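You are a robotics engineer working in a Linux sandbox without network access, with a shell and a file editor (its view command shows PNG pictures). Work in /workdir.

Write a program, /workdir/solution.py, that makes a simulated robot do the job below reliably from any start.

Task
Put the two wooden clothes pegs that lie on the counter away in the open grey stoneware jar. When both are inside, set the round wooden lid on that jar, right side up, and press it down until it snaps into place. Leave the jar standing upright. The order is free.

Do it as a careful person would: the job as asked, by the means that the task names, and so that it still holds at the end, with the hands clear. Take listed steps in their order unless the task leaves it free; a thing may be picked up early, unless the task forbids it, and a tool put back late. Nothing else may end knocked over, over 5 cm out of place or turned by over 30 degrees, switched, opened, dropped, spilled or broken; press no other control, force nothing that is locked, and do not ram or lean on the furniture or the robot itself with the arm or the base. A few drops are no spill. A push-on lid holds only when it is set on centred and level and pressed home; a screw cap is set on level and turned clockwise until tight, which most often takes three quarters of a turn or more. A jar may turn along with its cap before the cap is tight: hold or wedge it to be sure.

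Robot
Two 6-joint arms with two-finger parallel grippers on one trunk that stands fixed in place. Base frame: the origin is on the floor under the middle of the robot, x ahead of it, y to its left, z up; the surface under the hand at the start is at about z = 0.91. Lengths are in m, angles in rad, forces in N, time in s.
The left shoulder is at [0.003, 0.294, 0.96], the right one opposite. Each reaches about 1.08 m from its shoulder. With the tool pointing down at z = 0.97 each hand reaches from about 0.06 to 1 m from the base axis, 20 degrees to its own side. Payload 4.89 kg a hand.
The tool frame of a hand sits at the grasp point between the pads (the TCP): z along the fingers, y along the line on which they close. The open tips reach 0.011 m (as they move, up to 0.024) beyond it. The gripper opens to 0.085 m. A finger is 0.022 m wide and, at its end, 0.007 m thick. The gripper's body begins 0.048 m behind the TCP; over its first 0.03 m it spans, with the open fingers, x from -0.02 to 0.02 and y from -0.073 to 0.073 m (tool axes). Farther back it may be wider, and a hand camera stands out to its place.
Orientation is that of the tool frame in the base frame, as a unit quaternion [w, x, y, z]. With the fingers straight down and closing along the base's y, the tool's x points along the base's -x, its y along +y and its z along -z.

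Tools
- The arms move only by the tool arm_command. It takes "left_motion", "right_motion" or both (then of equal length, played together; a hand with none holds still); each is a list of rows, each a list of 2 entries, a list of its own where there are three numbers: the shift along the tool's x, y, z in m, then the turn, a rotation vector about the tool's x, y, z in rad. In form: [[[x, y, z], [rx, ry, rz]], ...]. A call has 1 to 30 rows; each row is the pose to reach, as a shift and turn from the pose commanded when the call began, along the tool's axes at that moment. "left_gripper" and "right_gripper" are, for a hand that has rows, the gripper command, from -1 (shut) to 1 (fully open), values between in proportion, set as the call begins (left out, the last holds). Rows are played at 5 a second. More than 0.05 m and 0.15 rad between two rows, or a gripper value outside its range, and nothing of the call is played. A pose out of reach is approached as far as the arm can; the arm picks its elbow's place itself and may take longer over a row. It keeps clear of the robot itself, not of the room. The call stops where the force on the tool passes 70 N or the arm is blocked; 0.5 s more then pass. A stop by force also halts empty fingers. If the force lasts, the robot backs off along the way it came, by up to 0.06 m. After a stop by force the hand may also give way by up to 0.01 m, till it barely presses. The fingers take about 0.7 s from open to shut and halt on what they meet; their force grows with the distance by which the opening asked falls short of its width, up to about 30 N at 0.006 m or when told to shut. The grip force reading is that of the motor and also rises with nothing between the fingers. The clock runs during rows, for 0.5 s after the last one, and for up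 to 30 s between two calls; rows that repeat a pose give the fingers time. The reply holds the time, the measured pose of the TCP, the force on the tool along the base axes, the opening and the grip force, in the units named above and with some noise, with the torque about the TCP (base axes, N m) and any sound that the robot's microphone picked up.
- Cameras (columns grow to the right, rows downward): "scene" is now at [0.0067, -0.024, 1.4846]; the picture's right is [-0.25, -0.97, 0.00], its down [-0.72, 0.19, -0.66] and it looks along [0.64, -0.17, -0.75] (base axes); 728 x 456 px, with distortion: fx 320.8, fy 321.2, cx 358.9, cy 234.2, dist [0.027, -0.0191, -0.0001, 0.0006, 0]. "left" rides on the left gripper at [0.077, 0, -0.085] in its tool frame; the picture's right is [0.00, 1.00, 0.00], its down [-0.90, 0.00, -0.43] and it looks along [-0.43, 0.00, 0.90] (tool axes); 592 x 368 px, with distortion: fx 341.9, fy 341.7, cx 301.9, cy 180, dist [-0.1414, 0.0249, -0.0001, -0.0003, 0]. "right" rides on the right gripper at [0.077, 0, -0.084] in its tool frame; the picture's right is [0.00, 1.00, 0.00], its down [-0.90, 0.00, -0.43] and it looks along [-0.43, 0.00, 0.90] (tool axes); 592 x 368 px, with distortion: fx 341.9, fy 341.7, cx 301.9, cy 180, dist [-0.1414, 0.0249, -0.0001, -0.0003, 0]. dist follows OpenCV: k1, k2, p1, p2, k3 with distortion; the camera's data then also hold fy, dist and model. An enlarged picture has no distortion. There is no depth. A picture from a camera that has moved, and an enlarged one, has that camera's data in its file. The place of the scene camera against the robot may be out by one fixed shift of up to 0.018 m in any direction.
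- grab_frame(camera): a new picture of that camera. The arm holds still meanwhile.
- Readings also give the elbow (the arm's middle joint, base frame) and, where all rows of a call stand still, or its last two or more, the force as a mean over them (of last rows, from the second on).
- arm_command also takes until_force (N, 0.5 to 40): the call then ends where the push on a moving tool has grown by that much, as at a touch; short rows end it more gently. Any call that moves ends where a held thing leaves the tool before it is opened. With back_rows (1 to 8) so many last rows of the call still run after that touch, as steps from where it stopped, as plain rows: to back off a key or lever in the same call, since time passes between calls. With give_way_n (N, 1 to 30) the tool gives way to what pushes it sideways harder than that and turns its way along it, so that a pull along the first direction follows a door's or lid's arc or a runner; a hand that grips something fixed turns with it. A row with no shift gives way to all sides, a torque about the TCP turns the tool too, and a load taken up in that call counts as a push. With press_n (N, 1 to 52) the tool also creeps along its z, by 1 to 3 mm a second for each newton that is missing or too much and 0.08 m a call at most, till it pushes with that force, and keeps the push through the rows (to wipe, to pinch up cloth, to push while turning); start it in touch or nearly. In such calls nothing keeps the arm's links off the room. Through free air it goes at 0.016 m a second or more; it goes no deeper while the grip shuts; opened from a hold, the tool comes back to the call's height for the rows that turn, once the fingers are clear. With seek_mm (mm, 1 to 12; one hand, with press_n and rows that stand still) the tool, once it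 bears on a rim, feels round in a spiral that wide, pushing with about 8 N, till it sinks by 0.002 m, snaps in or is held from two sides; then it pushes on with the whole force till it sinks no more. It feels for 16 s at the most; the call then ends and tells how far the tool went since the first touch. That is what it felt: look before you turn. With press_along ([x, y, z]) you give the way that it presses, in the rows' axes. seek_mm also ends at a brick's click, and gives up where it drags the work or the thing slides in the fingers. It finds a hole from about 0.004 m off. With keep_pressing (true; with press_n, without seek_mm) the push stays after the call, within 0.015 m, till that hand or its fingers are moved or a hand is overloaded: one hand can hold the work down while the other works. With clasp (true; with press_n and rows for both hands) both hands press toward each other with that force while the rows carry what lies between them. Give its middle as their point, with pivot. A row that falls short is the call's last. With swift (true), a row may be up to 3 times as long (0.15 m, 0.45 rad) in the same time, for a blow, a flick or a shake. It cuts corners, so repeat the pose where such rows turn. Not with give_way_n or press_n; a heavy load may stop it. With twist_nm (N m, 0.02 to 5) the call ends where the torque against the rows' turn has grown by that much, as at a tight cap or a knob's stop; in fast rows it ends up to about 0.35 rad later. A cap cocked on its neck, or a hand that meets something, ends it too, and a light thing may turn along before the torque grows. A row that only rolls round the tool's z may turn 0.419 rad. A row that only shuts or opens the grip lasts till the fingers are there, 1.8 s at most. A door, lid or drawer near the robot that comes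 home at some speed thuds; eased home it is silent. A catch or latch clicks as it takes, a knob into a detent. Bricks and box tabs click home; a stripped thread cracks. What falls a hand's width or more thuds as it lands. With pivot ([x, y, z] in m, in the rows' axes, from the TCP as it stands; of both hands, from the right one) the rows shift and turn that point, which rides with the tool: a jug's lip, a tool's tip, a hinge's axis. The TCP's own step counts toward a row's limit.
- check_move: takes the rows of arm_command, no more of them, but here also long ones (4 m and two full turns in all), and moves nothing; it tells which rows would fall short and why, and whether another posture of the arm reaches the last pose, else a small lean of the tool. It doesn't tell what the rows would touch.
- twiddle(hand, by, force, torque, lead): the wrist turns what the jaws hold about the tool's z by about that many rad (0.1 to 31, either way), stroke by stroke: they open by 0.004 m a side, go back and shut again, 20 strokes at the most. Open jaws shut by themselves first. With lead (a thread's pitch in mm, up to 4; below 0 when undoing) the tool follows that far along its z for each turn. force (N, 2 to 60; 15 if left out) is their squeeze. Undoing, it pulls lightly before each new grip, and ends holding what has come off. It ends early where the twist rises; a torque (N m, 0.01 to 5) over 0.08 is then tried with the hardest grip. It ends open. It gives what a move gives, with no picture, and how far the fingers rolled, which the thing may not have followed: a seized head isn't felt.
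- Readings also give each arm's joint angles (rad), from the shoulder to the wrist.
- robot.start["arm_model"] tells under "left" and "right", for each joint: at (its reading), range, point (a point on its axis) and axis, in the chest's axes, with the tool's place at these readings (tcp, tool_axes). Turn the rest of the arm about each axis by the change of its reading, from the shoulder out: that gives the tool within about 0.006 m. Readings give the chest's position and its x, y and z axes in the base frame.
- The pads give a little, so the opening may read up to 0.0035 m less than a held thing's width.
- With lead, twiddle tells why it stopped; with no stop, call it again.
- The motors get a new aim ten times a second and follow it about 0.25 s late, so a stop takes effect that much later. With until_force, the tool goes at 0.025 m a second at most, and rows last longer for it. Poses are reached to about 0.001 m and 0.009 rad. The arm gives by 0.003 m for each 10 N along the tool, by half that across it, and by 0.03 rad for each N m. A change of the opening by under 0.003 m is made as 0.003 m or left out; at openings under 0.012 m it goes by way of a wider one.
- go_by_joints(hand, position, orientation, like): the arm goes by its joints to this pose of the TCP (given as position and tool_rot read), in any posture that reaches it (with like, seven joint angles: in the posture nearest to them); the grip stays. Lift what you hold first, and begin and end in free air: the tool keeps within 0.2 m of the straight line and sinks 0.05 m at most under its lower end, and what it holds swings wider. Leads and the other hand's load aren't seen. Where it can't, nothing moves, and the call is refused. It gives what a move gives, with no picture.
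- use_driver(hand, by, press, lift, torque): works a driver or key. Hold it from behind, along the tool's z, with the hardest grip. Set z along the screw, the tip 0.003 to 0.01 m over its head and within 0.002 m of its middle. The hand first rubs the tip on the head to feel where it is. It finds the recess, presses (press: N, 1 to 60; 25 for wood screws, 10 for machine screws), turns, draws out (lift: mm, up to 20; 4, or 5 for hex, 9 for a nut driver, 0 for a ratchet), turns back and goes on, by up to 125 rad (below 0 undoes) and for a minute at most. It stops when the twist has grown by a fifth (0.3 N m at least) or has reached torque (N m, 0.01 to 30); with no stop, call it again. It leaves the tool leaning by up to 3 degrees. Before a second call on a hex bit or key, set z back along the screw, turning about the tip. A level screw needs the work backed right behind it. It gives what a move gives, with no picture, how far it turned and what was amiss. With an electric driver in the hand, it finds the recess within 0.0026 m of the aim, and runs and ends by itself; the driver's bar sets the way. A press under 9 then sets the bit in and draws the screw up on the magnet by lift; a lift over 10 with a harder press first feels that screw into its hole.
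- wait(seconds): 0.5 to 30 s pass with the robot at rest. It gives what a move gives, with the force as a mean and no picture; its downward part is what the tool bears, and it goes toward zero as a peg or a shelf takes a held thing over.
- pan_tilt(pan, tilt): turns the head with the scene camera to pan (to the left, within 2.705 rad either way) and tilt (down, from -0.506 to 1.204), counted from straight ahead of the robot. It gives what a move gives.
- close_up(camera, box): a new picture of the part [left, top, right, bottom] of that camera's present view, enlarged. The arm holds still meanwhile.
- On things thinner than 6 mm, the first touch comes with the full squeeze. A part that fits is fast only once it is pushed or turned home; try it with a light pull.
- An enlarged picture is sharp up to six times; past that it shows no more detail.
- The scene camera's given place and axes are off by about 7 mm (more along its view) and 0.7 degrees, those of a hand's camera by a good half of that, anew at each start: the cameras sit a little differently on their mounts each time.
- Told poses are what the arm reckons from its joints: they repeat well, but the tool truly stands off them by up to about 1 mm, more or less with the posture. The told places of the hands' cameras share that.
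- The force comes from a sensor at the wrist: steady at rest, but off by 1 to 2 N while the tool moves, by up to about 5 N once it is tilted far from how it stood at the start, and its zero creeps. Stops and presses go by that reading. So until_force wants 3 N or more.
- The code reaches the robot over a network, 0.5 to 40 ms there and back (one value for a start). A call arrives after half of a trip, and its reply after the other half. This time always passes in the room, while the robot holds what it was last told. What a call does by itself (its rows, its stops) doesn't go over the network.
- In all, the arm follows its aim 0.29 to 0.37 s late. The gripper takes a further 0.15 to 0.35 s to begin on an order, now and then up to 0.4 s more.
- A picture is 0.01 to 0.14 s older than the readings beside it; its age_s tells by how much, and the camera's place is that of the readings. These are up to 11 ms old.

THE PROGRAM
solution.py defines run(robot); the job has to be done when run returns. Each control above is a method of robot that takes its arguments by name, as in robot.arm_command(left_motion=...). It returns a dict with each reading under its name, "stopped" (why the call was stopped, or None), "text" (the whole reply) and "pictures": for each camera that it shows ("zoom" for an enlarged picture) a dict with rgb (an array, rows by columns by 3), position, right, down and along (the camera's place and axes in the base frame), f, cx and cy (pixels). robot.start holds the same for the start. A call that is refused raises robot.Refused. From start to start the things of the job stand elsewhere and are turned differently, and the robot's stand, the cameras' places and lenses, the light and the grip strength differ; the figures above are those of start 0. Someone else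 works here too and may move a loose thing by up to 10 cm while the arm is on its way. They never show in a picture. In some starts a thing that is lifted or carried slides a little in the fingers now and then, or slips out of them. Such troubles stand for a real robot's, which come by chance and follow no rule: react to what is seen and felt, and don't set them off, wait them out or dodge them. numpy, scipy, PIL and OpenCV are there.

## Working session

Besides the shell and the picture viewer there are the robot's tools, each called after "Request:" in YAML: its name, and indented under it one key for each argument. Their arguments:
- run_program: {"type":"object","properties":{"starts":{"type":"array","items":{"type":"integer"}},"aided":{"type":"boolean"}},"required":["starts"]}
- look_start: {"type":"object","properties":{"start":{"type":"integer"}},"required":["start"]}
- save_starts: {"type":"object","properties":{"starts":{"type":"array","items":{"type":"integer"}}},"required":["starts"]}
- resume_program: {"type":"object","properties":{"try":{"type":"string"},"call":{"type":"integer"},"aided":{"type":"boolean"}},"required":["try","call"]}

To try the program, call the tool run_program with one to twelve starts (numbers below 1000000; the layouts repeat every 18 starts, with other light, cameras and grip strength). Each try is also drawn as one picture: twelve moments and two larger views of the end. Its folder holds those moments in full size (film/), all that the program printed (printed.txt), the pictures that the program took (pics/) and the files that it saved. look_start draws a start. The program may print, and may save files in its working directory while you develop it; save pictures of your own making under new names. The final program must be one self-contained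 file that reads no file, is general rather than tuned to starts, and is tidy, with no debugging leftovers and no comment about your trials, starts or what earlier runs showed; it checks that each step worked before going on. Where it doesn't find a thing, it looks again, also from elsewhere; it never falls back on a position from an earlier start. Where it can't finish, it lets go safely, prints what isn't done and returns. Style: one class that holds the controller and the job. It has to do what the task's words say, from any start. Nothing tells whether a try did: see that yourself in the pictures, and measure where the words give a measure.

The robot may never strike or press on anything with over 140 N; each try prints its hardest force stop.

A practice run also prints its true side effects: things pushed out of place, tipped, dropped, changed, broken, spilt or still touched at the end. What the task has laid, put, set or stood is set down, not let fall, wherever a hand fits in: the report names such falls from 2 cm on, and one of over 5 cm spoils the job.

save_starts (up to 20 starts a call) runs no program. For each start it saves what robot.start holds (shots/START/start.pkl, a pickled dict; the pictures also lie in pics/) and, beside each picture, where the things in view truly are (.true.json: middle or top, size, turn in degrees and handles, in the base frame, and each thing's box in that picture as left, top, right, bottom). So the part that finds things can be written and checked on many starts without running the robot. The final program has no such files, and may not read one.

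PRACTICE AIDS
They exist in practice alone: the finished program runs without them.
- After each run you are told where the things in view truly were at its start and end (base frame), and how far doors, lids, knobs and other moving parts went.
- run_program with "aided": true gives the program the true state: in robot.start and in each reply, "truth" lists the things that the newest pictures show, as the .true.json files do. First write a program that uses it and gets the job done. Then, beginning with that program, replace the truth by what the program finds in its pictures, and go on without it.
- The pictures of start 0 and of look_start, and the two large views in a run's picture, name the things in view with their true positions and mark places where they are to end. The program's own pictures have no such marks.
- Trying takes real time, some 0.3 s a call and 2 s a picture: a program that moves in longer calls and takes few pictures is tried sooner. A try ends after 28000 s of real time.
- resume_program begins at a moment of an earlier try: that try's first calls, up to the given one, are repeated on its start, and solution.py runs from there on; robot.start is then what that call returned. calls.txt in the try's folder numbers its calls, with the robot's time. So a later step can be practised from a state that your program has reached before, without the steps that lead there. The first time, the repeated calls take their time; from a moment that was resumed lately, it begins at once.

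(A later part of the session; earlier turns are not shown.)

```bash
cd /workdir && cat src/5lid.py; cat dev/build.sh dev/wrap.py dev/sum.sh
```

```text
    # ------------------------------------------------------------------ the lid

    def measure_lid(self, guess):
        """Measure the lid from above a place; tells if it is there."""
        hand = "left" if guess[1] > -0.1 else "right"
        for _ in range(3):
            picture = self.look_down(hand, guess, max(RIM + 0.17, guess[2] + 0.22))
            sight = self.see_lid(picture, guess) if picture else None
            if sight is None:
                return False
            self.lid, guess, near = sight, sight, self.apart(sight, guess) < 0.03
            if near:
                return True
        return False

    def find_lid(self):
        """Measure the lid where it was, or else wherever it has got to, on the counter or on the jar."""
        if self.lid is not None and self.measure_lid(self.lid):
            return
        for picture in self.views():
            spots = self.spot_lids(picture, REACH_MIDDLE, REACH_HALF, COUNTER + LID_HEIGHT, 0.07)[:2]
            spots += self.spot_lids(picture, self.jar, 0.08, RIM + LID_HEIGHT, 0.07)[:1]
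            if any(self.measure_lid(guess) for guess, _ in sorted(spots, key=lambda spot: -spot[1])):
                return
        raise RuntimeError("the lid isn't to be seen lying flat")

    def clasp_poses(self, top, axis, gap):
        """Both open hands with their four finger tips at the lid's edge, or that gap away from it."""
        reach = np.sqrt(LID_RADIUS ** 2 - (FULL_OPENING / 2) ** 2) + gap
        corner = np.array([FINGER_HALF_WIDTH, 0.0, self.tip_length(FULL_OPENING)])
        headings = {hand: axis - SIDE[hand] * np.pi / 2 for hand in HANDS}
        return {hand: self.pose_with(corner, top - UP * 0.009 - self.toward(heading) * reach, heading, CLASP_LEAN)
                for hand, heading in headings.items()}

    def clasp_axes(self):
        """Turns of the clasp that leave the hands room beside the jar, the best first."""
        rated = []
        lid, self.lid = self.lid, None
        for axis in np.radians(np.arange(-60, 61, 5)):
            room = min(self.room(self.hand_balls(pose, FULL_OPENING))
                       for gap in (0.0, 0.016) for pose in self.clasp_poses(lid, axis, gap).values())
            if room > 0.003 or lid[2] > RIM:
                rated.append((min(room, 0.02) - 0.01 * abs(axis), axis))
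        self.lid = lid
        return [axis for _, axis in sorted(rated, reverse=True)]

    def flank_lid(self):
        """Bring the open hands high over either side of the lid. Gives the turn of their clasp, or None."""
        for hand in HANDS:
            self.grip(hand, FULL_OPENING)
        for axis in self.clasp_axes()[::2]:
            stations = [self.clasp_poses(top, axis, gap) for top, gap in
                        ((np.array([*self.lid[:2], TRAVEL_HEIGHT]), 0.02), (self.lid, 0.0), (self.jar + UP * 0.05, 0.0))]
            if (all(self.travel(hand, [stations[0][hand]]) for hand in HANDS)
                    and self.in_reach({hand: [poses[hand] for poses in stations] for hand in HANDS})):
                return axis
            self.park(*HANDS)
        return None

    def clasp_middle(self):
        return np.mean([self.measured(hand)[0] for hand in HANDS], axis=0)

    def squeeze(self):
        """The force with which the hands press on what lies between them."""
        return np.mean([-self.force(hand) @ self.toward(self.aim[hand][3]) for hand in HANDS]) - self.idle_squeeze

    def close_in(self, distance, **options):
        return self.move({hand: self.shifted(self.aim[hand], self.toward(self.aim[hand][3]) * distance)
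                          for hand in HANDS}, **options)

    def tighten(self):
        """Close the hands in until they press firmly on the lid; tells if they do."""
        poses = self.clasp_poses(self.lid, 0.0, -0.006)
        for _ in range(14):
            missing = CLASP_FORCE - self.squeeze()
            if missing < 2.5:
                return True
            if self.apart(*(self.measured(hand)[0] for hand in HANDS)) < self.apart(*poses.values()):
                break
            self.close_in(min(0.002, 0.00025 * missing), dwell=1)
        return False

    def let_go_of_lid(self):
        self.close_in(-0.005, step=0.002)
        self.close_in(-0.013, step=0.007)
        self.rise(HANDS)

    def holds_lid(self):
        return self.squeeze() > 3.0

    def carry_lid(self, middle, step=0.02):
        """Take the middle between the hands to a place, keeping up the squeeze; tells if the lid is still held."""
        shift = middle - self.clasp_middle()
        count = int(np.ceil(np.linalg.norm(shift) / 0.08))
        for _ in range(count):
            self.shift(HANDS, shift / count, step=step)
            if not self.tighten():
                return False
        return np.linalg.norm(middle - self.clasp_middle()) < 0.005

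    def clasp_lid(self, axis):
        """Take the lid, which is wider than one gripper opens, between both hands; tells if they hold it."""
        if self.glance(self.picture("scene")):
            return False
        for height in (0.04, 0.0):
            self.shift(HANDS, 0.0)
            sight = self.see_lid(self.picture("left"), self.lid)
            if sight is None or self.apart(sight, self.lid) > 0.012:
                return False
            self.lid[:2] = sight[:2]
            if self.descend(self.clasp_poses(self.lid + UP * height, axis, 0.014)) > 0.003:
                return False
        self.idle_squeeze += self.squeeze()
        self.close_in(0.012, step=0.004)
        return self.tighten()

    def load(self):
        """The upward force on both hands together."""
        return sum(self.force(hand)[2] for hand in HANDS)

    def lower_lid(self, most, free):
        """Lower the lid until something bears it. Gives how far it sank, or None if nothing does."""
        start = self.clasp_middle()[2]
        while start - self.clasp_middle()[2] < most and self.holds_lid():
            if self.shift(HANDS, -UP * 0.0015, dwell=2):
                break
            borne = self.load() - free
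            if borne > 3.5:
                self.shift(HANDS, UP * 0.00025 * borne, dwell=2)
                return start - self.clasp_middle()[2]
        return None

    def swing_lid(self, tilt, shift):
        """Tilt the lid about the edge of its plug under the right hand, that side down, and shift it."""
        way = self.toward(self.aim["left"][3])
        turn = Rotation.from_rotvec(np.cross(UP, way) * tilt)
        edge = np.array([*self.clasp_middle()[:2], RIM]) + way * (JAR_RADIUS - JAR_WALL)
        return self.move({hand: [*(edge + turn.apply(pose[:3] - edge) + shift), pose[3], pose[4] - SIDE[hand] * tilt]
                          for hand, pose in self.aim.items()}, step=0.002, dwell=2)

    def ease_plug_in(self):
        """Dip one edge of the close-fitting plug into the mouth, slide it up to the wall and level the lid.

        Tells if the plug is in; either way the lid ends level.
        """
        way, tilt, start = self.toward(self.aim["left"][3]), np.radians(7), self.clasp_middle()[2]
        self.swing_lid(tilt, -way * 0.008 - UP * 0.008)
        free = self.load()
        dipped = self.lower_lid(0.02, free)
        self.note("dipped", dipped, self.squeeze())
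        if dipped is not None:
            self.swing_lid(0.0, way * 0.012 + UP * 0.001)
        remaining = 3
        while dipped is not None and remaining and self.load() - free < 6.0:
            self.swing_lid(-tilt / 3, 0.0)
            remaining -= 1
        self.note("levelled", remaining, self.load() - free, self.squeeze())
        if remaining:
            self.swing_lid(-tilt * remaining / 3, UP * 0.01)
            return False
        sank = self.lower_lid(0.01, free)
        self.note("sank", sank, start - self.clasp_middle()[2], self.squeeze())
        return sank is not None and (sank > 0.003 or start - self.clasp_middle()[2] > LID_CLEARANCE + LID_PLUG / 2)

    def sight_jar_past_lid(self, height):
        """Hold the lid beside the jar, where the hands' cameras look past it; tells if they see the rim."""
        sideways = self.toward(self.aim["left"][3] + np.pi / 2)
        for _ in range(5):
            side = np.copysign(0.1, (self.clasp_middle() - self.jar) @ sideways - 0.05)
            if not self.carry_lid([*self.jar[:2], height] + side * sideways):
                return False
            sights = [self.see_jar(self.picture(hand), self.jar, share=0.25) for hand in HANDS]
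            sights = [sight[0] for sight in sights if sight]
            if sights and self.apart(np.mean(sights, axis=0), self.jar) < 0.005:
                return True
            if sights:
                self.jar = np.mean(sights, axis=0)
            elif not self.glance(self.picture("scene")):
                return False
        return False

    def set_lid_on(self):
        """Carry the clasped lid over the jar and lower its plug into the mouth, or else put it back."""
        rest = self.clasp_middle()
        clear = rest[2] - self.lid[2] + RIM + LID_HEIGHT + LID_CLEARANCE
        held = self.carry_lid(rest + UP * 0.01, 0.004)
        for tries_left in range(3, -1, -1):
            held = held and self.carry_lid([*self.clasp_middle()[:2], clear])
            if not (held and tries_left and self.sight_jar_past_lid(clear) and self.carry_lid([*self.jar[:2], clear])):
                break
            if self.ease_plug_in():
                self.jar = np.array([*self.clasp_middle()[:2], RIM])
                self.lid = self.jar + UP * (LID_HEIGHT - LID_PLUG)
                return True
        if self.holds_lid() and self.carry_lid([*rest[:2], clear]) and self.carry_lid(rest + UP * 0.01):
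            self.lower_lid(0.02, self.load())
        return False

    def touch_lid(self, hand):
        """Set the finger tips lightly on the lid's middle. Gives the height of its top, or None."""
        self.park(OTHER[hand])
        self.grip(hand, PRESS_OPENING)
        tips = self.tip_length(PRESS_OPENING)
        goals = [np.array([*(self.lid + UP * (tips + 0.025)), heading, 0.0]) for heading in self.turns(hand)]
        if self.travel(hand, goals) and self.descend({hand: self.shifted(self.aim[hand], -UP * 0.035)}, 4.0):
            return self.aim[hand][2] - tips
        return None

    def drag_lid(self):
        """Draw the lid under the finger tips toward the open counter in front of the jar."""
        way = min((self.jar + 0.21 * self.toward(heading) - self.lid for heading in np.radians([135, 225])),
                  key=np.linalg.norm) * [1, 1, 0]
        hand = self.nearer_hand(self.lid + way)
        if self.touch_lid(hand):
            self.shift([hand], way * min(1.0, 0.06 / np.linalg.norm(way)), step=0.006, press_n=8)
            self.adopt_measured(hand)
        self.rise([hand])

    def jog_lid_in(self):
        """Steer a lid that lies askew on the rim round a small circle, loosely caged, so that it drops in."""
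        axis = self.flank_lid()
        if axis is None:
            return
        top = self.jar + UP * (LID_HEIGHT - LID_PLUG / 2)
        if self.descend(self.clasp_poses(np.array([*self.lid[:2], top[2]]), axis, 0.018)) < 0.003:
            self.descend(self.clasp_poses(top, axis, 0.003))
            circle = [self.clasp_poses(top + 0.005 * self.toward(angle), axis, 0.003)
                      for angle in np.linspace(0, 2 * np.pi, 21)]
            self.play({hand: [poses[hand] for poses in circle] for hand in HANDS})
        self.let_go_of_lid()

    def press_lid(self):
        """Press the lid home if it lies in the mouth; tells if it snapped in and sits at the right height."""
        hand, home = self.nearer_hand(self.lid), RIM + LID_HEIGHT - LID_PLUG
        top = self.touch_lid(hand)
        self.note("touch", top and top - home)
        seated = top is not None and abs(top - home - 0.001) < 0.004
        for force in (20, 35, 52) if seated else ():
            self.shift([hand], 0.0, dwell=6, press_n=force)
            if self.snapped:
                break
        self.adopt_measured(hand)
        proud = self.aim[hand][2] - self.tip_length(PRESS_OPENING) - home
        self.note("pressed", proud, self.snapped)
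        self.rise([hand])
        self.grip(hand, FULL_OPENING)
        return seated and self.snapped and abs(proud) < 0.003

    def close_jar(self):
        self.find_jar("left")
        for _ in range(10):
            self.find_lid()
            if self.lid[2] > RIM:
                if self.press_lid():
                    return
                self.jog_lid_in()
                continue
            if abs(self.lid[2] - COUNTER - LID_HEIGHT) < 0.007:
                self.lid[2] = COUNTER + LID_HEIGHT
            self.clutter_from = max(self.clutter_from, self.lid[0] + 0.08)
            axis = self.flank_lid()
            if axis is None:
                self.drag_lid()
                continue
            is_on = self.clasp_lid(axis) and self.set_lid_on()
            self.let_go_of_lid()
            if not is_on:
                self.measure_jar("left", self.jar)
        raise RuntimeError("the lid didn't snap into place")

    # ------------------------------------------------------------------ the job

    def run(self):
        try:
            self.find_jar("right")
            self.clutter_from = self.jar[0]
            self.stow_pegs()
            self.close_jar()
            print("Done: both pegs are in the jar and its lid has snapped into place.")
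        except (RuntimeError, self.robot.Refused) as trouble:
            print(f"Not done: {trouble}. {self.stowed} of {PEG_COUNT} pegs are in the jar; its lid isn't pressed home.")
        self.park(*HANDS)


def run(robot):
    PegsIntoJar(robot).run()
cd /workdir; cat src/*.py > solution.py; cp solution.py dev/sol.py
if [ "$1" = dev ]; then cat dev/wrap.py $2 >> solution.py; fi; python3 -m py_compile solution.py


# ---- development logging (not part of the final program)
import pickle, time, traceback
np.set_printoptions(precision=4, suppress=True, linewidth=200, legacy='1.25')
LOG = []
class Spy:
    def __init__(s, r):
        s.r = r; s.start = r.start; s.Refused = r.Refused; s.n = 0; s.truth = r.start.get('truth', []); s.clock = 0; s.job = None
    def log(s, *a):
        LOG.append('[%d %.0fs] ' % (s.n, s.clock) + ' '.join('%.4f' % x if isinstance(x, float) else str(x) for x in a))
    def tr(s):
        return ' | '.join('%s %s y%d t%d' % (t['name'][-3:], t['centre'], t['yaw'], t['tilt']) for t in s.truth if t['name'] in ('lid', 'stoneware jar', 'clothes peg') and 'centre' in t and 'yaw' in t and 'tilt' in t)
    def __getattr__(s, name):
        def call(**k):
            s.n += 1
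            rep = getattr(s.r, name)(**k)
            s.truth = rep.get('truth', s.truth); s.clock = rep.get('clock', s.clock)
            if rep['stopped'] or rep.get('heard'): s.log('   !', (rep['stopped'] or '')[:75], rep.get('heard') or '', rep.get('left_grip_width'), rep.get('right_grip_width'))
            if name == 'check_move' and 'fall short' in rep['text']: s.log('   check', rep['text'][rep['text'].find('('):][:70])
            if name == 'arm_command': CALLS.append((s.n, {a: rep[a] for a in rep if a != 'text'}))
            return rep
        return call
CALLS = []
class Dev(PegsIntoJar):
    def note(s, *a): s.robot.log('  #', *a)
    def picture(s, c):
        p = super().picture(c)
        pickle.dump(dict(pic={k: v for k, v in p.items() if k != 'rgb'}, png=cv2.imencode('.png', p['rgb'][..., ::-1])[1], truth=s.robot.truth, by=[f.name for f in traceback.extract_stack() if f.name in PegsIntoJar.__dict__], jar=s.jar, lid=s.lid, stowed=s.stowed, aim=s.aim.get(c)), open('p%03d_%s.pkl' % (s.robot.n, c), 'wb'))
        return p
def traced(name, truth):
    f = getattr(PegsIntoJar, name)
    def g(s, *a, **k):
        r = f(s, *a, **k)
        s.robot.log(name, *[x for x in a if isinstance(x, str)], '->', r, *(['jar', s.jar, 'lid', s.lid, 'TRUE', s.robot.tr()] if truth else []))
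        return r
    setattr(Dev, name, g)
for n in 'find_jar find_peg take_peg lay_peg_handy hang_peg_into_jar find_lid clasp_lid set_lid_on press_lid drag_lid jog_lid_in bring_peg_to_jar set_peg_down'.split():
    if hasattr(PegsIntoJar, n): traced(n, True)
for n in 'choose_grasp see_jar see_lid glance count_stowed carry_peg_low flank_lid'.split():
    if hasattr(PegsIntoJar, n): traced(n, False)
def resumed(spy):
    job = Dev.__new__(Dev)
    job.robot, job.state, job.snapped, job.aim, job.aim_axes = spy, spy.start, False, {}, {}
    for h in HANDS: job.adopt_measured(h)
    return job
def run(robot):
    spy = Spy(robot); t = time.process_time()
    try:
        job = Dev(spy) if 'arm_model' in spy.start and 'left' in spy.start.get('pictures', {}) else resumed(spy)
        (TEST if 'TEST' in globals() else Dev.run)(job)
    except Exception:
        spy.log(traceback.format_exc()); print(traceback.format_exc()[-600:])
    finally:
        spy.log('cpu', time.process_time() - t)
        open('log.txt', 'w').write('\n'.join(LOG) + '\n'); pickle.dump(CALLS, open('calls.pkl', 'wb'))
cd /workdir
for d in runs/$1*; do echo "== $d"; grep -E "calibration|dipped|sank|touch|pressed|wood in|  ! |False|None$|lay_peg|Trace|Error|# [A-Z]" $d/log.txt | grep -v -E "glance -> False|choose" | sed -e 's/ jar \[.*TRUE / T: /; s/the force on the tool changed by as much as/touch/; s/stopped in row//; s/  */ /g' | cut -c1-${2:-140}; done
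```

```bash
cd /workdir && cat src/3vision.py
```

```text
    # ------------------------------------------------------------------ pictures

    @staticmethod
    def project(picture, points):
        """Pixel columns and rows of points in the base frame; far outside for those behind the lens."""
        axes = np.array([picture["right"], picture["down"], picture["along"]])
        local = (np.asarray(points) - picture["position"]) @ axes.T
        depth = np.maximum(local[..., 2], 1e-6)
        x, y = local[..., 0] / depth, local[..., 1] / depth
        r2 = x * x + y * y
        k1, k2, p1, p2, k3 = picture.get("dist", np.zeros(5))
        gain = 1 + r2 * (k1 + r2 * (k2 + r2 * k3))
        u = picture["f"] * (x * gain + 2 * p1 * x * y + p2 * (r2 + 2 * x * x))
        v = picture.get("fy", picture["f"]) * (y * gain + p1 * (r2 + 2 * y * y) + 2 * p2 * x * y)
        pixels = np.stack([u + picture["cx"], v + picture["cy"]], -1)
        return np.where((r2 < 4)[..., None], pixels, -1e3)

    def sample(self, picture, points):
        """The colours at a 2-D array of points, and which of the points are in view."""
        pixels = self.project(picture, points).astype(np.float32)
        rows, columns = picture["rgb"].shape[:2]
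        seen = np.all((pixels >= 0) & (pixels <= [columns - 1, rows - 1]), axis=-1)
        colours = cv2.remap(picture["rgb"].astype(np.float32), pixels, None, cv2.INTER_LINEAR,
                            borderMode=cv2.BORDER_REPLICATE)
        return colours, seen

    def plan_view(self, picture, centre, half, cell):
        """The picture laid on the level plane through centre: its points, colours and part in view."""
        x, y = (np.arange(-h, h + cell / 2, cell) for h in np.broadcast_to(half, 2))
        points = np.stack(np.meshgrid(x, y, 0.0, indexing="ij"), -1)[:, :, 0] + centre
        return (points, *self.sample(picture, points))

    @staticmethod
    def woodiness(colours, dark=25.0):
        """How yellow the colours are, which sets pale wood off from red-brown and grey."""
        return colours @ np.float32([-0.4, 1.4, -1.0]) / (colours.mean(-1) + dark)

    @staticmethod
    def peaks(score, least, apart, most):
        """Indices of the highest cells of a score map that lie some cells apart."""
        score, found = score.astype(np.float32), []
        while len(found) < most and score.max() >= least:
            row, column = np.unravel_index(score.argmax(), score.shape)
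            found.append((row, column))
            cv2.circle(score, (int(column), int(row)), int(apart), -1.0, -1)
        return found

    @staticmethod
    def ring_score(image, seen, radius, faint):
        """For each cell, how well the edges at that radius (in cells) run round it, from -1 to 1."""
        image = cv2.GaussianBlur(image, (0, 0), 1.0)
        down, across = np.gradient(image)
        weight = seen / (cv2.GaussianBlur(down ** 2 + across ** 2, (0, 0), 1.0) + faint ** 2)
        reach = int(radius) + 5
        row, column = np.mgrid[-reach:reach + 1, -reach:reach + 1]
        ring = np.exp(-0.5 * ((np.hypot(row, column) - radius) / 1.2) ** 2)
        angle = 2 * np.arctan2(column, row)
        parts = ((down ** 2 - across ** 2, np.cos(angle)), (2 * down * across, np.sin(angle)))
        return sum(cv2.filter2D(np.float32(field * weight), -1, np.float32(ring * wave / ring.sum()),
                                borderType=cv2.BORDER_CONSTANT) for field, wave in parts)

    def spot_jars(self, picture, around, half, least=0.3):
        """Rough middles of grey rings with the size and height of the jar's rim, likeliest first."""
        cell = 0.002
        points, colours, seen = self.plan_view(picture, [*around[:2], RIM], np.add(half, 0.07), cell)
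        score = self.ring_score(np.log(colours.mean(-1) + 20), seen, (JAR_RADIUS - JAR_WALL / 2) / cell, 0.03)
        wood = self.woodiness(colours)
        score[cv2.medianBlur(np.uint8(wood > np.median(wood) + 0.2), 31) > 0] = 0
        return [(points[at], score[at]) for at in self.peaks(score, least, 0.05 / cell, 3)]

    def spot_lids(self, picture, around, half, top, least=0.1):
        """Rough middles of wooden discs of the lid's size at the height top, likeliest first."""
        cell = 0.003
        points, colours, seen = self.plan_view(picture, [*around[:2], top], np.add(half, 0.08), cell)
        wood = self.woodiness(colours)
        wood = (wood - np.median(wood)) * seen
        distance = np.hypot(*np.mgrid[-28:29, -28:29]) * cell
        disc, surround = distance < LID_RADIUS, abs(distance - LID_RADIUS - 0.012) < 0.012
        contrast = cv2.filter2D(wood, -1, np.float32(disc / disc.sum() - surround / surround.sum()))
        score = contrast * np.clip(2 * self.ring_score(wood, seen, LID_RADIUS / cell, 0.02), 0.5, 1)
        return [(points[at], score[at]) for at in self.peaks(score, least, 0.08 / cell, 3)]

    def spot_pegs(self, picture, around, half, least=0.03):
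        """Rough middles and headings of wooden bars of a peg's size on the counter, likeliest first."""
        cell = 0.002
        points, colours, seen = self.plan_view(picture, [*around[:2], COUNTER + 0.7 * PEG_HEIGHT], half, cell)
        wood = self.woodiness(colours, 100.0)
        x, y = np.mgrid[-26:27, -26:27] * cell
        headings, scores = np.arange(0, np.pi, np.pi / 18), []
        for heading in headings:
            along, across = x * np.cos(heading) + y * np.sin(heading), y * np.cos(heading) - x * np.sin(heading)

            def patch(at_along, at_across, half_length, half_width):
                box = (np.clip((half_length - abs(along - at_along)) / cell + 0.5, 0, 1)
                       * np.clip((half_width - abs(across - at_across)) / cell + 0.5, 0, 1))
                return cv2.filter2D(wood, -1, np.float32(box / box.sum()))

            body = np.minimum(patch(-0.017, 0, 0.017, 0.006), patch(0.017, 0, 0.017, 0.006))
            surround = [patch(0, -0.014, 0.034, 0.003), patch(0, 0.014, 0.034, 0.003),
                        patch(-0.044, 0, 0.003, 0.006), patch(0.044, 0, 0.003, 0.006)]
            scores.append((body - 0.4 * np.max(surround, 0) - 0.6 * np.mean(surround, 0)) * seen)
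        score, best = np.max(scores, 0), np.argmax(scores, 0)
        return [(points[at], headings[best[at]], score[at]) for at in self.peaks(score, least, 0.035 / cell, 6)]

    def fit_circle(self, picture, centre, radius, strength, search):
        """Fit a level circle to the edge that strength(colours) falls across, going outward.

        Gives its middle on the plane of the guess, its apparent radius, and the share of it that was seen.
        """
        centre, step = np.array(centre, float), 0.00025
        angles = np.linspace(0, 2 * np.pi, 180, endpoint=False)
        rays = np.stack([np.cos(angles), np.sin(angles), 0 * angles], -1)
        for span in (search, 0.004, 0.002):
            radii = radius + np.arange(-span - 0.002, span + 0.002, step)
            colours, seen = self.sample(picture, centre + rays[:, None] * radii[:, None])
            fall = -np.gradient(cv2.GaussianBlur(strength(colours), (0, 0), sigmaX=2.0, sigmaY=0.8), axis=1)[:, 8:-8]
            best = fall.argmax(1)
            sharp = seen.all(1) & (fall.max(1) > 0.01) & (best > 0) & (best < fall.shape[1] - 1)
            if sharp.sum() < 20:
                return centre, radius, 0.0
            edge = (centre + rays * radii[best + 8, None])[sharp, :2]
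            fit = least_squares(lambda circle: np.linalg.norm(edge - circle[:2], axis=1) - circle[2],
                                [*centre[:2], np.median(radii[best + 8][sharp])], loss="cauchy", f_scale=span / 8)
            centre[:2], radius = fit.x[:2], fit.x[2]
        return centre, radius, np.sum(abs(fit.fun) < 0.0007) / len(angles)

    def see_jar(self, picture, around, half=0.12, share=0.4):
        """The middle of the jar's rim in a hand's picture and its apparent radius, or None."""
        for guess, _ in self.spot_jars(picture, around, half, 0.15):
            centre, radius, seen = self.fit_circle(picture, guess, JAR_RADIUS,
                                                   lambda colours: np.log(colours[..., 1] + 20), 0.006)
            if seen > share and abs(radius / JAR_RADIUS - 1) < 0.06:
                return centre, radius
        return None

    def see_lid(self, picture, around, half=0.12):
        """The middle of the lid's top in a hand's picture, its height taken from its size, or None."""
        for guess, _ in self.spot_lids(picture, around, half, around[2], 0.06):
            centre, radius, seen = self.fit_circle(picture, guess, LID_RADIUS,
                                                   lambda colours: 4 * self.woodiness(colours, 100.0), 0.014)
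            if seen > 0.45 and abs(radius / LID_RADIUS - 1) < 0.25:
                return picture["position"] + (centre - picture["position"]) * LID_RADIUS / radius
        return None

    def fit_peg(self, picture, middle, heading):
        """Fit a peg's outline, forked or seen edge on. Gives its middle and the heading of its fork, or None."""
        along, across = np.mgrid[-0.044:0.0441:0.001, -0.014:0.0141:0.0005]

        def band(half_width):
            return (np.clip((PEG_LENGTH / 2 - abs(along)) / 0.002 + 0.5, 0, 1)
                    * np.clip((half_width - abs(across)) / 0.0015 + 0.5, 0, 1))

        def colours(x, y, heading):
            return self.sample(picture, [x, y, COUNTER + PEG_HEIGHT] + along[..., None] * self.toward(heading)
                               + across[..., None] * self.toward(heading + np.pi / 2))[0]

        def mismatch(peg, shape):
            wood = self.woodiness(colours(*peg), 300.0)
            return -np.mean((wood - wood.mean()) * shape) / (wood.std() * shape.std() + 1e-9)

        forked = band(0.0064 + 0.025 * along) * (1 - band(0.0016 + 0.1 * along) * (along > -0.002))
        fits = []
        for shape, turn in ((forked, 0.0), (forked, np.pi), (band(PEG_HEIGHT / 2), 0.0)):
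            simplex = [*middle[:2], heading + turn] + np.vstack([np.zeros(3), np.diag([0.003, 0.003, 0.1])])
            fits.append(minimize(mismatch, simplex[0], (shape,), "Nelder-Mead",
                                 options={"initial_simplex": simplex, "xatol": 1e-3, "fatol": 1e-3}))
        fit = min(fits, key=lambda each: each.fun)
        green = colours(*fit.x)[..., 1] + 1
        paleness = green[forked > 0.5].mean() / np.median(green[forked < 0.5])
        self.note("peg fit", np.array([-fit.fun, paleness, *fit.x]))
        return (np.array([*fit.x[:2], COUNTER]), self.wrap(fit.x[2])) if fit.fun < -0.7 and paleness > 1.0 else None

    def see_peg(self, picture, around, half=0.17):
        """The peg nearest a place in a hand's picture, or None. The others are noted as being in the way."""
        fits = [self.fit_peg(picture, *spot[:2]) for spot in self.spot_pegs(picture, around, half)[:4]]
        found = sorted(filter(None, fits), key=lambda peg: self.apart(peg[0], around))
        self.pegs = found[1:] + [peg for peg in self.pegs if all(self.apart(peg[0], new[0]) > 0.03 for new in found)]
        return found[0] if found else None

    def count_stowed(self, picture):
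        """How many pegs' worth of wood a picture from above shows on the jar's floor."""
        cell = 0.001
        points, colours, seen = self.plan_view(picture, [*self.jar[:2], COUNTER + 0.018], 0.06, cell)
        floor = seen & (np.linalg.norm(points[..., :2] - self.jar[:2], axis=-1) < JAR_RADIUS)
        wood = self.woodiness(cv2.GaussianBlur(colours, (0, 0), 1.0))[floor]
        return np.sum(wood > np.median(wood) + 0.06) * cell ** 2 / 0.0008

    # ------------------------------------------------------------------ looking

    def note(self, *what):
        pass

    def picture(self, camera):
        """A new picture, with the camera's place put right as far as that is known."""
        picture = dict(self.robot.grab_frame(camera=camera)["pictures"][camera])
        if camera == "scene":
            error = self.scene_error
        else:
            error = self.measured(camera)[1] @ self.lens_error.get(camera, np.zeros(3))
        picture["position"] = np.array(picture["position"]) + error
        return picture

    def turns(self, hand, headings=HEADINGS):
        """Headings in the order of how little the wrist has to turn for them."""
        return sorted(headings, key=lambda heading: abs(heading - self.aim[hand][3] % (2 * np.pi)))

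    def look_down(self, hand, point, height, headings=HEADINGS):
        """A picture by a hand's camera from straight above a point, or None if it can't get there."""
        lens = np.array([point[0], point[1], height])
        goals = [self.pose_with(self.lens[hand], lens, heading, 0.3) for heading in self.turns(hand, headings)]
        self.park(OTHER[hand])
        if not goals or not self.travel(hand, goals, (min(TRAVEL_HEIGHT, goals[0][2]), TRAVEL_HEIGHT)):
            return None
        self.shift([hand], 0.0)
        return self.picture(hand)

    def calibrate(self, hand, around):
        """Look at the jar with the hand turned different ways, which tells where jar and camera truly are."""
        self.grip(hand, FULL_OPENING)
        for _ in range(3):
            headings, terms, values = HEADINGS, [], []
            while len(terms) < 3 and (picture := self.look_down(hand, around, RIM + 0.22, headings)):
                sight = self.see_jar(picture, around, share=0.55)
                if not sight:
                    return False
                around, radius = sight
                apparent = picture["position"] + (around - picture["position"]) * JAR_RADIUS / radius
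                terms.append(np.hstack([np.eye(3)[:, :2], -self.measured(hand)[1]]))
                values.append(apparent - RIM * UP)
                headings = [heading for heading in headings if abs(self.wrap(heading - self.aim[hand][3])) > 1.2]
            if len(terms) < 2:
                return False
            terms, values = np.vstack(terms), np.concatenate(values)
            best = np.linalg.lstsq(terms, values, rcond=None)[0]
            self.note("calibration", hand, best, len(values) // 3, abs(terms @ best - values).max())
            if abs(terms @ best - values).max() < 0.0025 and np.linalg.norm(best[2:4]) < 0.018:
                self.jar, self.lens_error[hand] = np.array([*best[:2], RIM]), best[2:]
                return True
        return False

    def views(self):
        """Pictures of the counter, first by the head and then, for as long as is asked, by the hands."""
        self.park(*HANDS)
        for pan in (0.0, -0.45, 0.45):
            if abs(self.state["head pan, tilt"] - np.array([pan, 0.9])).max() > 0.02:
                self.state = self.robot.pan_tilt(pan=pan, tilt=0.9)
            yield self.picture("scene")
            self.park(*HANDS)
        for x, y in ((0.68, -0.1), (0.5, -0.4), (0.36, -0.12), (0.68, 0.15), (0.42, 0.3)):
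            picture = self.look_down(self.nearer_hand((x, y)), (x, y), COUNTER + 0.45)
            if picture:
                yield picture

    @staticmethod
    def nearer_hand(point):
        return "left" if point[1] > 0.1 else "right"

    def measure_jar(self, hand, around):
        """Measure the jar from above a place; tells if it is there."""
        if hand not in self.lens_error:
            return self.calibrate(hand, around)
        for _ in range(3):
            picture = self.look_down(hand, around, RIM + 0.22)
            sight = picture and self.see_jar(picture, around, share=0.5)
            if not sight:
                return False
            self.jar = sight[0]
            if self.apart(self.jar, around) < 0.02:
                self.wood_in_jar = self.count_stowed(picture)
                return True
            around = self.jar
        return False

    def find_jar(self, hand):
        """Measure the jar where it was, or else wherever it has got to."""
        if self.jar is not None and self.measure_jar(hand, self.jar):
            return
        for picture in self.views():
            for guess, _ in self.spot_jars(picture, REACH_MIDDLE, REACH_HALF)[:2]:
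                if self.measure_jar(hand, guess):
                    if not self.scene_error.any() and self.apart(self.jar, guess) < 0.04:
                        self.scene_error = self.jar - guess
                    return
        raise RuntimeError("the open jar isn't to be seen standing on the counter")

    def glance(self, picture):
        """Note from the head's picture if the jar or the lid has been moved; tells if so."""
        moved = False
        for guess, _ in self.spot_jars(picture, self.jar, 0.13, 0.58)[:1]:
            if self.apart(guess, self.jar) > 0.02:
                self.jar, moved = guess, True
        around, half = (REACH_MIDDLE, REACH_HALF) if self.lid is None else (self.lid, 0.2)
        for guess, _ in self.spot_lids(picture, around, half, COUNTER + LID_HEIGHT, 0.14)[:1]:
            if self.lid is None or self.apart(guess, self.lid) > 0.025:
                self.lid, moved = guess, True
        return moved
```

```bash
cd /workdir && cut -c1-260 runs/017_start16/log.txt | sed -n 1,90p; cat dev/off.py dev/ed.py
```

```text
[10 9s] see_jar -> (array([0.5516, 0.0255, 1.032 ]), 0.05438096300755021)
[14 14s] see_jar -> (array([0.5512, 0.0293, 1.032 ]), 0.05436629216514912)
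[19 21s] see_jar -> (array([0.5553, 0.0253, 1.032 ]), 0.05427067342654428)
[19 21s]   # calibration right [ 0.5533  0.0274 -0.0005  0.002  -0.0051] 3 0.0003
[19 21s] find_jar right -> None jar [0.5533 0.0274 1.032 ] lid None TRUE peg [0.418, 0.034, 0.915] y-175 t0 | peg [0.246, -0.188, 0.915] y97 t0 | jar [0.551, 0.029, 0.971] y11 t0 | lid [0.46, 0.25, 0.924] y-90 t0
[22 25s] glance -> True
[26 30s]   # peg fit [0.9116 3.5594 0.4199 0.0288 0.0853]
[26 30s]   # peg fit [ 0.3617  1.7021  0.4333  0.2198 -0.9237]
[26 30s] find_peg -> (array([0.4199, 0.0288, 0.91  ]), 0.08532677905422492) jar [0.5533 0.0274 1.032 ] lid [0.46   0.25   0.9375] TRUE peg [0.418, 0.034, 0.915] y-175 t0 | peg [0.246, -0.188, 0.915] y97 t0 | jar [0.551, 0.029, 0.971] y11 t0 | lid [0.46, 0.25, 
[27 30s] choose_grasp -> ('right', (-0.023, 0.0, 0.8726646259971648, 0.034))
[31 37s] glance -> False
[33 38s]   # peg fit [0.919  4.0901 0.4185 0.0287 0.0863]
[36 44s]   # peg fit [0.9513 3.8751 0.4187 0.0286 0.088 ]
[39 49s] take_peg right -> True jar [0.5533 0.0274 1.032 ] lid [0.46   0.25   0.9375] TRUE peg [0.418, 0.033, 0.933] y-174 t0 | peg [0.246, -0.188, 0.915] y97 t0 | jar [0.551, 0.029, 0.971] y11 t0 | lid [0.46, 0.25, 0.924] y-90 t0
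[39 49s] bring_peg_to_jar right -> True jar [0.5533 0.0274 1.032 ] lid [0.46   0.25   0.9375] TRUE peg [0.418, 0.033, 0.933] y-174 t0 | peg [0.246, -0.188, 0.915] y97 t0 | jar [0.551, 0.029, 0.971] y11 t0 | lid [0.46, 0.25, 0.924] y-90 t0
[41 51s]    ! stopped in row 5 (right hand): the held thing left the tool; the commanded   0.0852 0.0000
[41 51s] hang_peg_into_jar right -> False jar [0.5533 0.0274 1.032 ] lid [0.46   0.25   0.9375] TRUE peg [0.394, 0.042, 0.915] y-139 t0 | peg [0.246, -0.188, 0.915] y97 t0 | jar [0.551, 0.029, 0.971] y11 t0 | lid [0.46, 0.25, 0.924] y-90 t0
[49 67s] see_jar -> (array([0.553, 0.027, 1.032]), 0.055518547622197045)
[49 67s] count_stowed -> 0.0000
[49 67s] find_jar right -> None jar [0.553 0.027 1.032] lid [0.46   0.25   0.9375] TRUE peg [0.394, 0.042, 0.915] y-139 t0 | peg [0.246, -0.188, 0.915] y97 t0 | jar [0.551, 0.029, 0.971] y11 t0 | lid [0.46, 0.25, 0.924] y-90 t0
[49 67s]   # wood in jar False 0.0000 0.0000
[52 69s] glance -> False
[56 75s]   # peg fit [0.9201 3.5781 0.3981 0.0388 0.7085]
[56 75s] find_peg -> (array([0.3981, 0.0388, 0.91  ]), 0.7085129375383099) jar [0.553 0.027 1.032] lid [0.46   0.25   0.9375] TRUE peg [0.394, 0.042, 0.915] y-139 t0 | peg [0.246, -0.188, 0.915] y97 t0 | jar [0.551, 0.029, 0.971] y11 t0 | lid [0.46, 0.25, 0.92
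[60 79s] choose_grasp -> ('left', (-0.023, 0.0, 0.8726646259971648, 0.034))
[64 84s] see_jar -> (array([0.5482, 0.0229, 1.032 ]), 0.056560797301062025)
[68 89s] see_jar -> (array([0.5477, 0.032 , 1.032 ]), 0.05650282142326125)
[73 96s] see_jar -> (array([0.5574, 0.0231, 1.032 ]), 0.05649958669963391)
[73 96s]   # calibration left [ 0.5525  0.0276 -0.0052  0.0047  0.0025] 3 0.0002
[73 96s] find_jar left -> None jar [0.5525 0.0276 1.032 ] lid [0.46   0.25   0.9375] TRUE peg [0.394, 0.042, 0.915] y-139 t0 | peg [0.246, -0.188, 0.915] y97 t0 | jar [0.551, 0.029, 0.971] y11 t0 | lid [0.46, 0.25, 0.924] y-90 t0
[78 106s] glance -> False
[80 107s]   # peg fit [0.9213 3.7852 0.3962 0.0376 0.7257]
[83 114s]   # peg fit [0.9288 3.3182 0.3964 0.0369 0.7265]
[86 119s] take_peg left -> True jar [0.5525 0.0276 1.032 ] lid [0.46   0.25   0.9375] TRUE peg [0.395, 0.041, 0.934] y-137 t1 | peg [0.246, -0.188, 0.915] y97 t0 | jar [0.551, 0.029, 0.971] y11 t0 | lid [0.46, 0.25, 0.924] y-90 t0
[86 119s] bring_peg_to_jar left -> True jar [0.5525 0.0276 1.032 ] lid [0.46   0.25   0.9375] TRUE peg [0.395, 0.041, 0.934] y-137 t1 | peg [0.246, -0.188, 0.915] y97 t0 | jar [0.551, 0.029, 0.971] y11 t0 | lid [0.46, 0.25, 0.924] y-90 t0
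[90 123s] see_jar -> (array([0.5523, 0.0281, 1.032 ]), 0.05602906181398272)
[94 133s] hang_peg_into_jar left -> True jar [0.5523 0.0281 1.032 ] lid [0.46   0.25   0.9375] TRUE peg [0.547, 0.018, 0.919] y-119 t0 | peg [0.246, -0.188, 0.915] y97 t0 | jar [0.551, 0.029, 0.971] y11 t0 | lid [0.46, 0.25, 0.924] y-90 t0
[100 138s] see_jar -> (array([0.5525, 0.0277, 1.032 ]), 0.05557251238188626)
[100 138s] count_stowed -> 1.0512
[100 138s] find_jar left -> None jar [0.5525 0.0277 1.032 ] lid [0.46   0.25   0.9375] TRUE peg [0.547, 0.018, 0.919] y-119 t0 | peg [0.246, -0.188, 0.915] y97 t0 | jar [0.551, 0.029, 0.971] y11 t0 | lid [0.46, 0.25, 0.924] y-90 t0
[100 138s]   # wood in jar True 0.0000 1.0512
[103 141s] glance -> False
[107 146s]   # peg fit [ 0.8741  2.9164  0.2433 -0.1897  4.8354]
[107 146s] find_peg -> (array([ 0.2433, -0.1897,  0.91  ]), -1.4477912188015836) jar [0.5525 0.0277 1.032 ] lid [0.46   0.25   0.9375] TRUE peg [0.547, 0.018, 0.919] y-119 t0 | peg [0.246, -0.188, 0.915] y97 t0 | jar [0.551, 0.029, 0.971] y11 t0 | lid [0.46, 0
[108 146s] choose_grasp -> ('right', (-0.023, 0.0, 0.8726646259971648, 0.034))
[113 155s] glance -> False
[115 156s]   # peg fit [ 0.8628  2.4593  0.2432 -0.1881  4.8365]
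[115 156s]   # peg fit [ 0.7412  0.4133  0.2877 -0.1626  1.56  ]
[118 162s]   # peg fit [ 0.891   1.9619  0.243  -0.1883  4.8346]
[121 168s] take_peg right -> True jar [0.5525 0.0277 1.032 ] lid [0.46   0.25   0.9375] TRUE peg [0.547, 0.018, 0.919] y-119 t0 | peg [0.246, -0.188, 0.932] y96 t0 | jar [0.551, 0.029, 0.971] y11 t0 | lid [0.46, 0.25, 0.924] y-90 t0
[123 170s] carry_peg_low right -> True
[123 170s] bring_peg_to_jar right -> True jar [0.5525 0.0277 1.032 ] lid [0.46   0.25   0.9375] TRUE peg [0.547, 0.018, 0.919] y-119 t0 | peg [0.41, -0.025, 0.932] y89 t1 | jar [0.551, 0.029, 0.971] y11 t0 | lid [0.46, 0.25, 0.924] y-90 t0
[123 170s] hang_peg_into_jar right -> False jar [0.5525 0.0277 1.032 ] lid [0.46   0.25   0.9375] TRUE peg [0.547, 0.018, 0.919] y-119 t0 | peg [0.41, -0.025, 0.932] y89 t1 | jar [0.551, 0.029, 0.971] y11 t0 | lid [0.46, 0.25, 0.924] y-90 t0
[125 175s]    !  thud 0.0848 0.0852
[129 179s] see_jar -> (array([0.5534, 0.0274, 1.032 ]), 0.055433086481028404)
[129 179s] count_stowed -> 1.0350
[129 179s] find_jar right -> None jar [0.5534 0.0274 1.032 ] lid [0.46   0.25   0.9375] TRUE peg [0.547, 0.018, 0.919] y-119 t0 | peg [0.239, 0.24, 0.915] y-15 t0 | jar [0.551, 0.029, 0.971] y11 t0 | lid [0.46, 0.25, 0.924] y-90 t0
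[129 179s]   # wood in jar False 1.0512 1.0350
[132 183s] glance -> False
[136 187s]   # peg fit [0.8114 2.8574 0.2392 0.2426 2.8885]
[136 187s] find_peg -> (array([0.2392, 0.2426, 0.91  ]), 2.888493750225633) jar [0.5534 0.0274 1.032 ] lid [0.46   0.25   0.9375] TRUE peg [0.547, 0.018, 0.919] y-119 t0 | peg [0.239, 0.24, 0.915] y-15 t0 | jar [0.551, 0.029, 0.971] y11 t0 | lid [0.46, 0.25, 0
[137 187s] choose_grasp -> ('left', (-0.023, 0.0, 0.8726646259971648, 0.034))
[141 193s] glance -> False
[143 194s]   # peg fit [0.8366 4.5619 0.2413 0.2426 2.8961]
[146 200s]   # peg fit [0.8915 5.1525 0.2423 0.2431 2.8951]
[146 200s]   # peg fit [0.4701 6.3932 0.2396 0.1577 1.6198]
[149 206s] take_peg left -> True jar [0.5534 0.0274 1.032 ] lid [0.46   0.25   0.9375] TRUE peg [0.547, 0.018, 0.919] y-119 t0 | peg [0.239, 0.24, 0.934] y-15 t0 | jar [0.551, 0.029, 0.971] y11 t0 | lid [0.46, 0.25, 0.924] y-90 t0
[151 208s] carry_peg_low left -> True
[151 208s] bring_peg_to_jar left -> True jar [0.5534 0.0274 1.032 ] lid [0.46   0.25   0.9375] TRUE peg [0.547, 0.018, 0.919] y-119 t0 | peg [0.435, 0.122, 0.934] y31 t0 | jar [0.551, 0.029, 0.971] y11 t0 | lid [0.46, 0.25, 0.924] y-90 t0
[155 212s] see_jar -> (array([0.5527, 0.0282, 1.032 ]), 0.055375023020504226)
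[157 219s]    ! stopped in row 13 (left hand): the force on the tool changed by as much as   0.0108 0.0852
[160 222s] hang_peg_into_jar left -> True jar [0.5527 0.0282 1.032 ] lid [0.46   0.25   0.9375] TRUE peg [0.547, 0.018, 0.919] y-119 t0 | peg [0.54, 0.036, 0.924] y2 t84 | jar [0.551, 0.029, 0.971] y11 t0 | lid [0.46, 0.25, 0.924] y-90 t0
[166 228s] see_jar -> (array([0.5528, 0.0279, 1.032 ]), 0.05550076623810498)
[166 228s] count_stowed -> 1.9700
[166 228s] find_jar left -> None jar [0.5528 0.0279 1.032 ] lid [0.46   0.25   0.9375] TRUE peg [0.547, 0.018, 0.919] y-119 t0 | peg [0.54, 0.036, 0.924] y2 t84 | jar [0.551, 0.029, 0.971] y11 t0 | lid [0.46, 0.25, 0.924] y-90 t0
[166 228s]   # wood in jar True 1.0512 1.9700
[170 230s] see_jar -> (array([0.5528, 0.0279, 1.032 ]), 0.055468784093910546)
[170 230s] count_stowed -> 1.9575
[170 230s] find_jar left -> None jar [0.5528 0.0279 1.032 ] lid [0.46   0.25   0.9375] TRUE peg [0.547, 0.018, 0.919] y-119 t0 | peg [0.54, 0.036, 0.924] y2 t84 | jar [0.551, 0.029, 0.971] y11 t0 | lid [0.46, 0.25, 0.924] y-90 t0
[174 233s] see_lid -> [0.4609 0.248  0.9397]
[174 233s] find_lid -> None jar [0.5528 0.0279 1.032 ] lid [0.4609 0.248  0.9397] TRUE peg [0.547, 0.018, 0.919] y-119 t0 | peg [0.54, 0.036, 0.924] y2 t84 | jar [0.551, 0.029, 0.971] y11 t0 | lid [0.46, 0.25, 0.924] y-90 t0
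[180 243s] flank_lid -> 0.0000
[181 243s] glance -> False
[183 244s] see_lid -> [0.4616 0.2494 0.9406]
[186 252s] see_lid -> [0.4598 0.2497 0.9384]
[193 261s] clasp_lid -> True jar [0.5528 0.0279 1.032 ] lid [0.4598 0.2497 0.9375] TRUE peg [0.547, 0.018, 0.919] y-119 t0 | peg [0.54, 0.036, 0.924] y2 t84 | jar [0.551, 0.029, 0.971] y11 t0 | lid [0.46, 0.25, 0.924] y-90 t1
[200 270s] see_jar -> (array([0.5546, 0.0284, 1.032 ]), 0.05593885947042012)
[201 270s] see_jar -> (array([0.5563, 0.0272, 1.032 ]), 0.055206997639663836)
[215 288s]   # dipped 0.0143 12.2500
[219 296s]   # levelled 0 0.1000 12.4500
import sys, glob, pickle, json, re, numpy as np, cv2
sys.path.insert(0, '/workdir/dev')
from sol import *
np.set_printoptions(precision=4, suppress=True, linewidth=200, legacy='1.25')
def job():
    j = PegsIntoJar.__new__(PegsIntoJar); j.pegs = []; j.jar = j.lid = None; j.note = lambda *a: None; return j
def load(f):
    d = pickle.load(open(f, 'rb')); d['pic']['rgb'] = cv2.imdecode(d['png'], 1)[..., ::-1].copy(); return d
def true(d, name): return [t for t in d['truth'] if t['name'] == name and 'centre' in t]
def pics(pattern='*', cam='*'): return sorted(glob.glob('/workdir/runs/%s/p[0-9]*_%s.pkl' % (pattern, cam)))
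def show(ims, cols=4, w=350, out='/workdir/v/m.png'):
    ims = [cv2.resize(np.uint8(np.clip(i if i.ndim == 3 else np.dstack([i] * 3), 0, 255)), (w, int(w * ims[0].shape[0] / ims[0].shape[1]))) for i in ims]
    while len(ims) % cols: ims.append(ims[0] * 0)
    cv2.imwrite(out, np.vstack([np.hstack(ims[i:i + cols]) for i in range(0, len(ims), cols)])[..., ::-1])
class Fake:
    class Refused(Exception): pass
    def __init__(s, start): s.start = pickle.load(open('/workdir/shots/%d/start.pkl' % (start % 18), 'rb'))
    def check_move(s, **k): return {'text': 'every row is in reach'}
def job_at(run, call):
    j = PegsIntoJar(Fake(int(run.split('start')[1]))); j.note = lambda *a: None
    j.state = [r for n, r in pickle.load(open('/workdir/runs/%s/calls.pkl' % run, 'rb')) if n <= call][-1]
    for h in HANDS: j.adopt_measured(h)
    return j
import glob, re
def _find(name):
    for f in sorted(glob.glob('/workdir/src/*.py')):
        s = open(f).read()
        m = re.search(r'(    @staticmethod\n)?    def %s\(.*?(?=\n    (?:@|def |# ---)|\n\ndef run|\Z)' % name, s, re.S)
        if m: return f, s, m
    raise KeyError(name)
def put(name, text):
    f, s, m = _find(name); tail = s[m.end():]
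    text = text.strip('\n') + ('\n' if tail else '\n\n')
    open(f, 'w').write(s[:m.start()] + text + tail)
def drop(name):
    f, s, m = _find(name); open(f, 'w').write(s[:m.start()] + s[m.end() + 1:])
def sub(old, new):
    hits = [f for f in sorted(glob.glob('/workdir/src/*.py')) if old in open(f).read()]
    assert len(hits) == 1 and open(hits[0]).read().count(old) == 1, (old, hits)
    s = open(hits[0]).read(); open(hits[0], 'w').write(s.replace(old, new))
```

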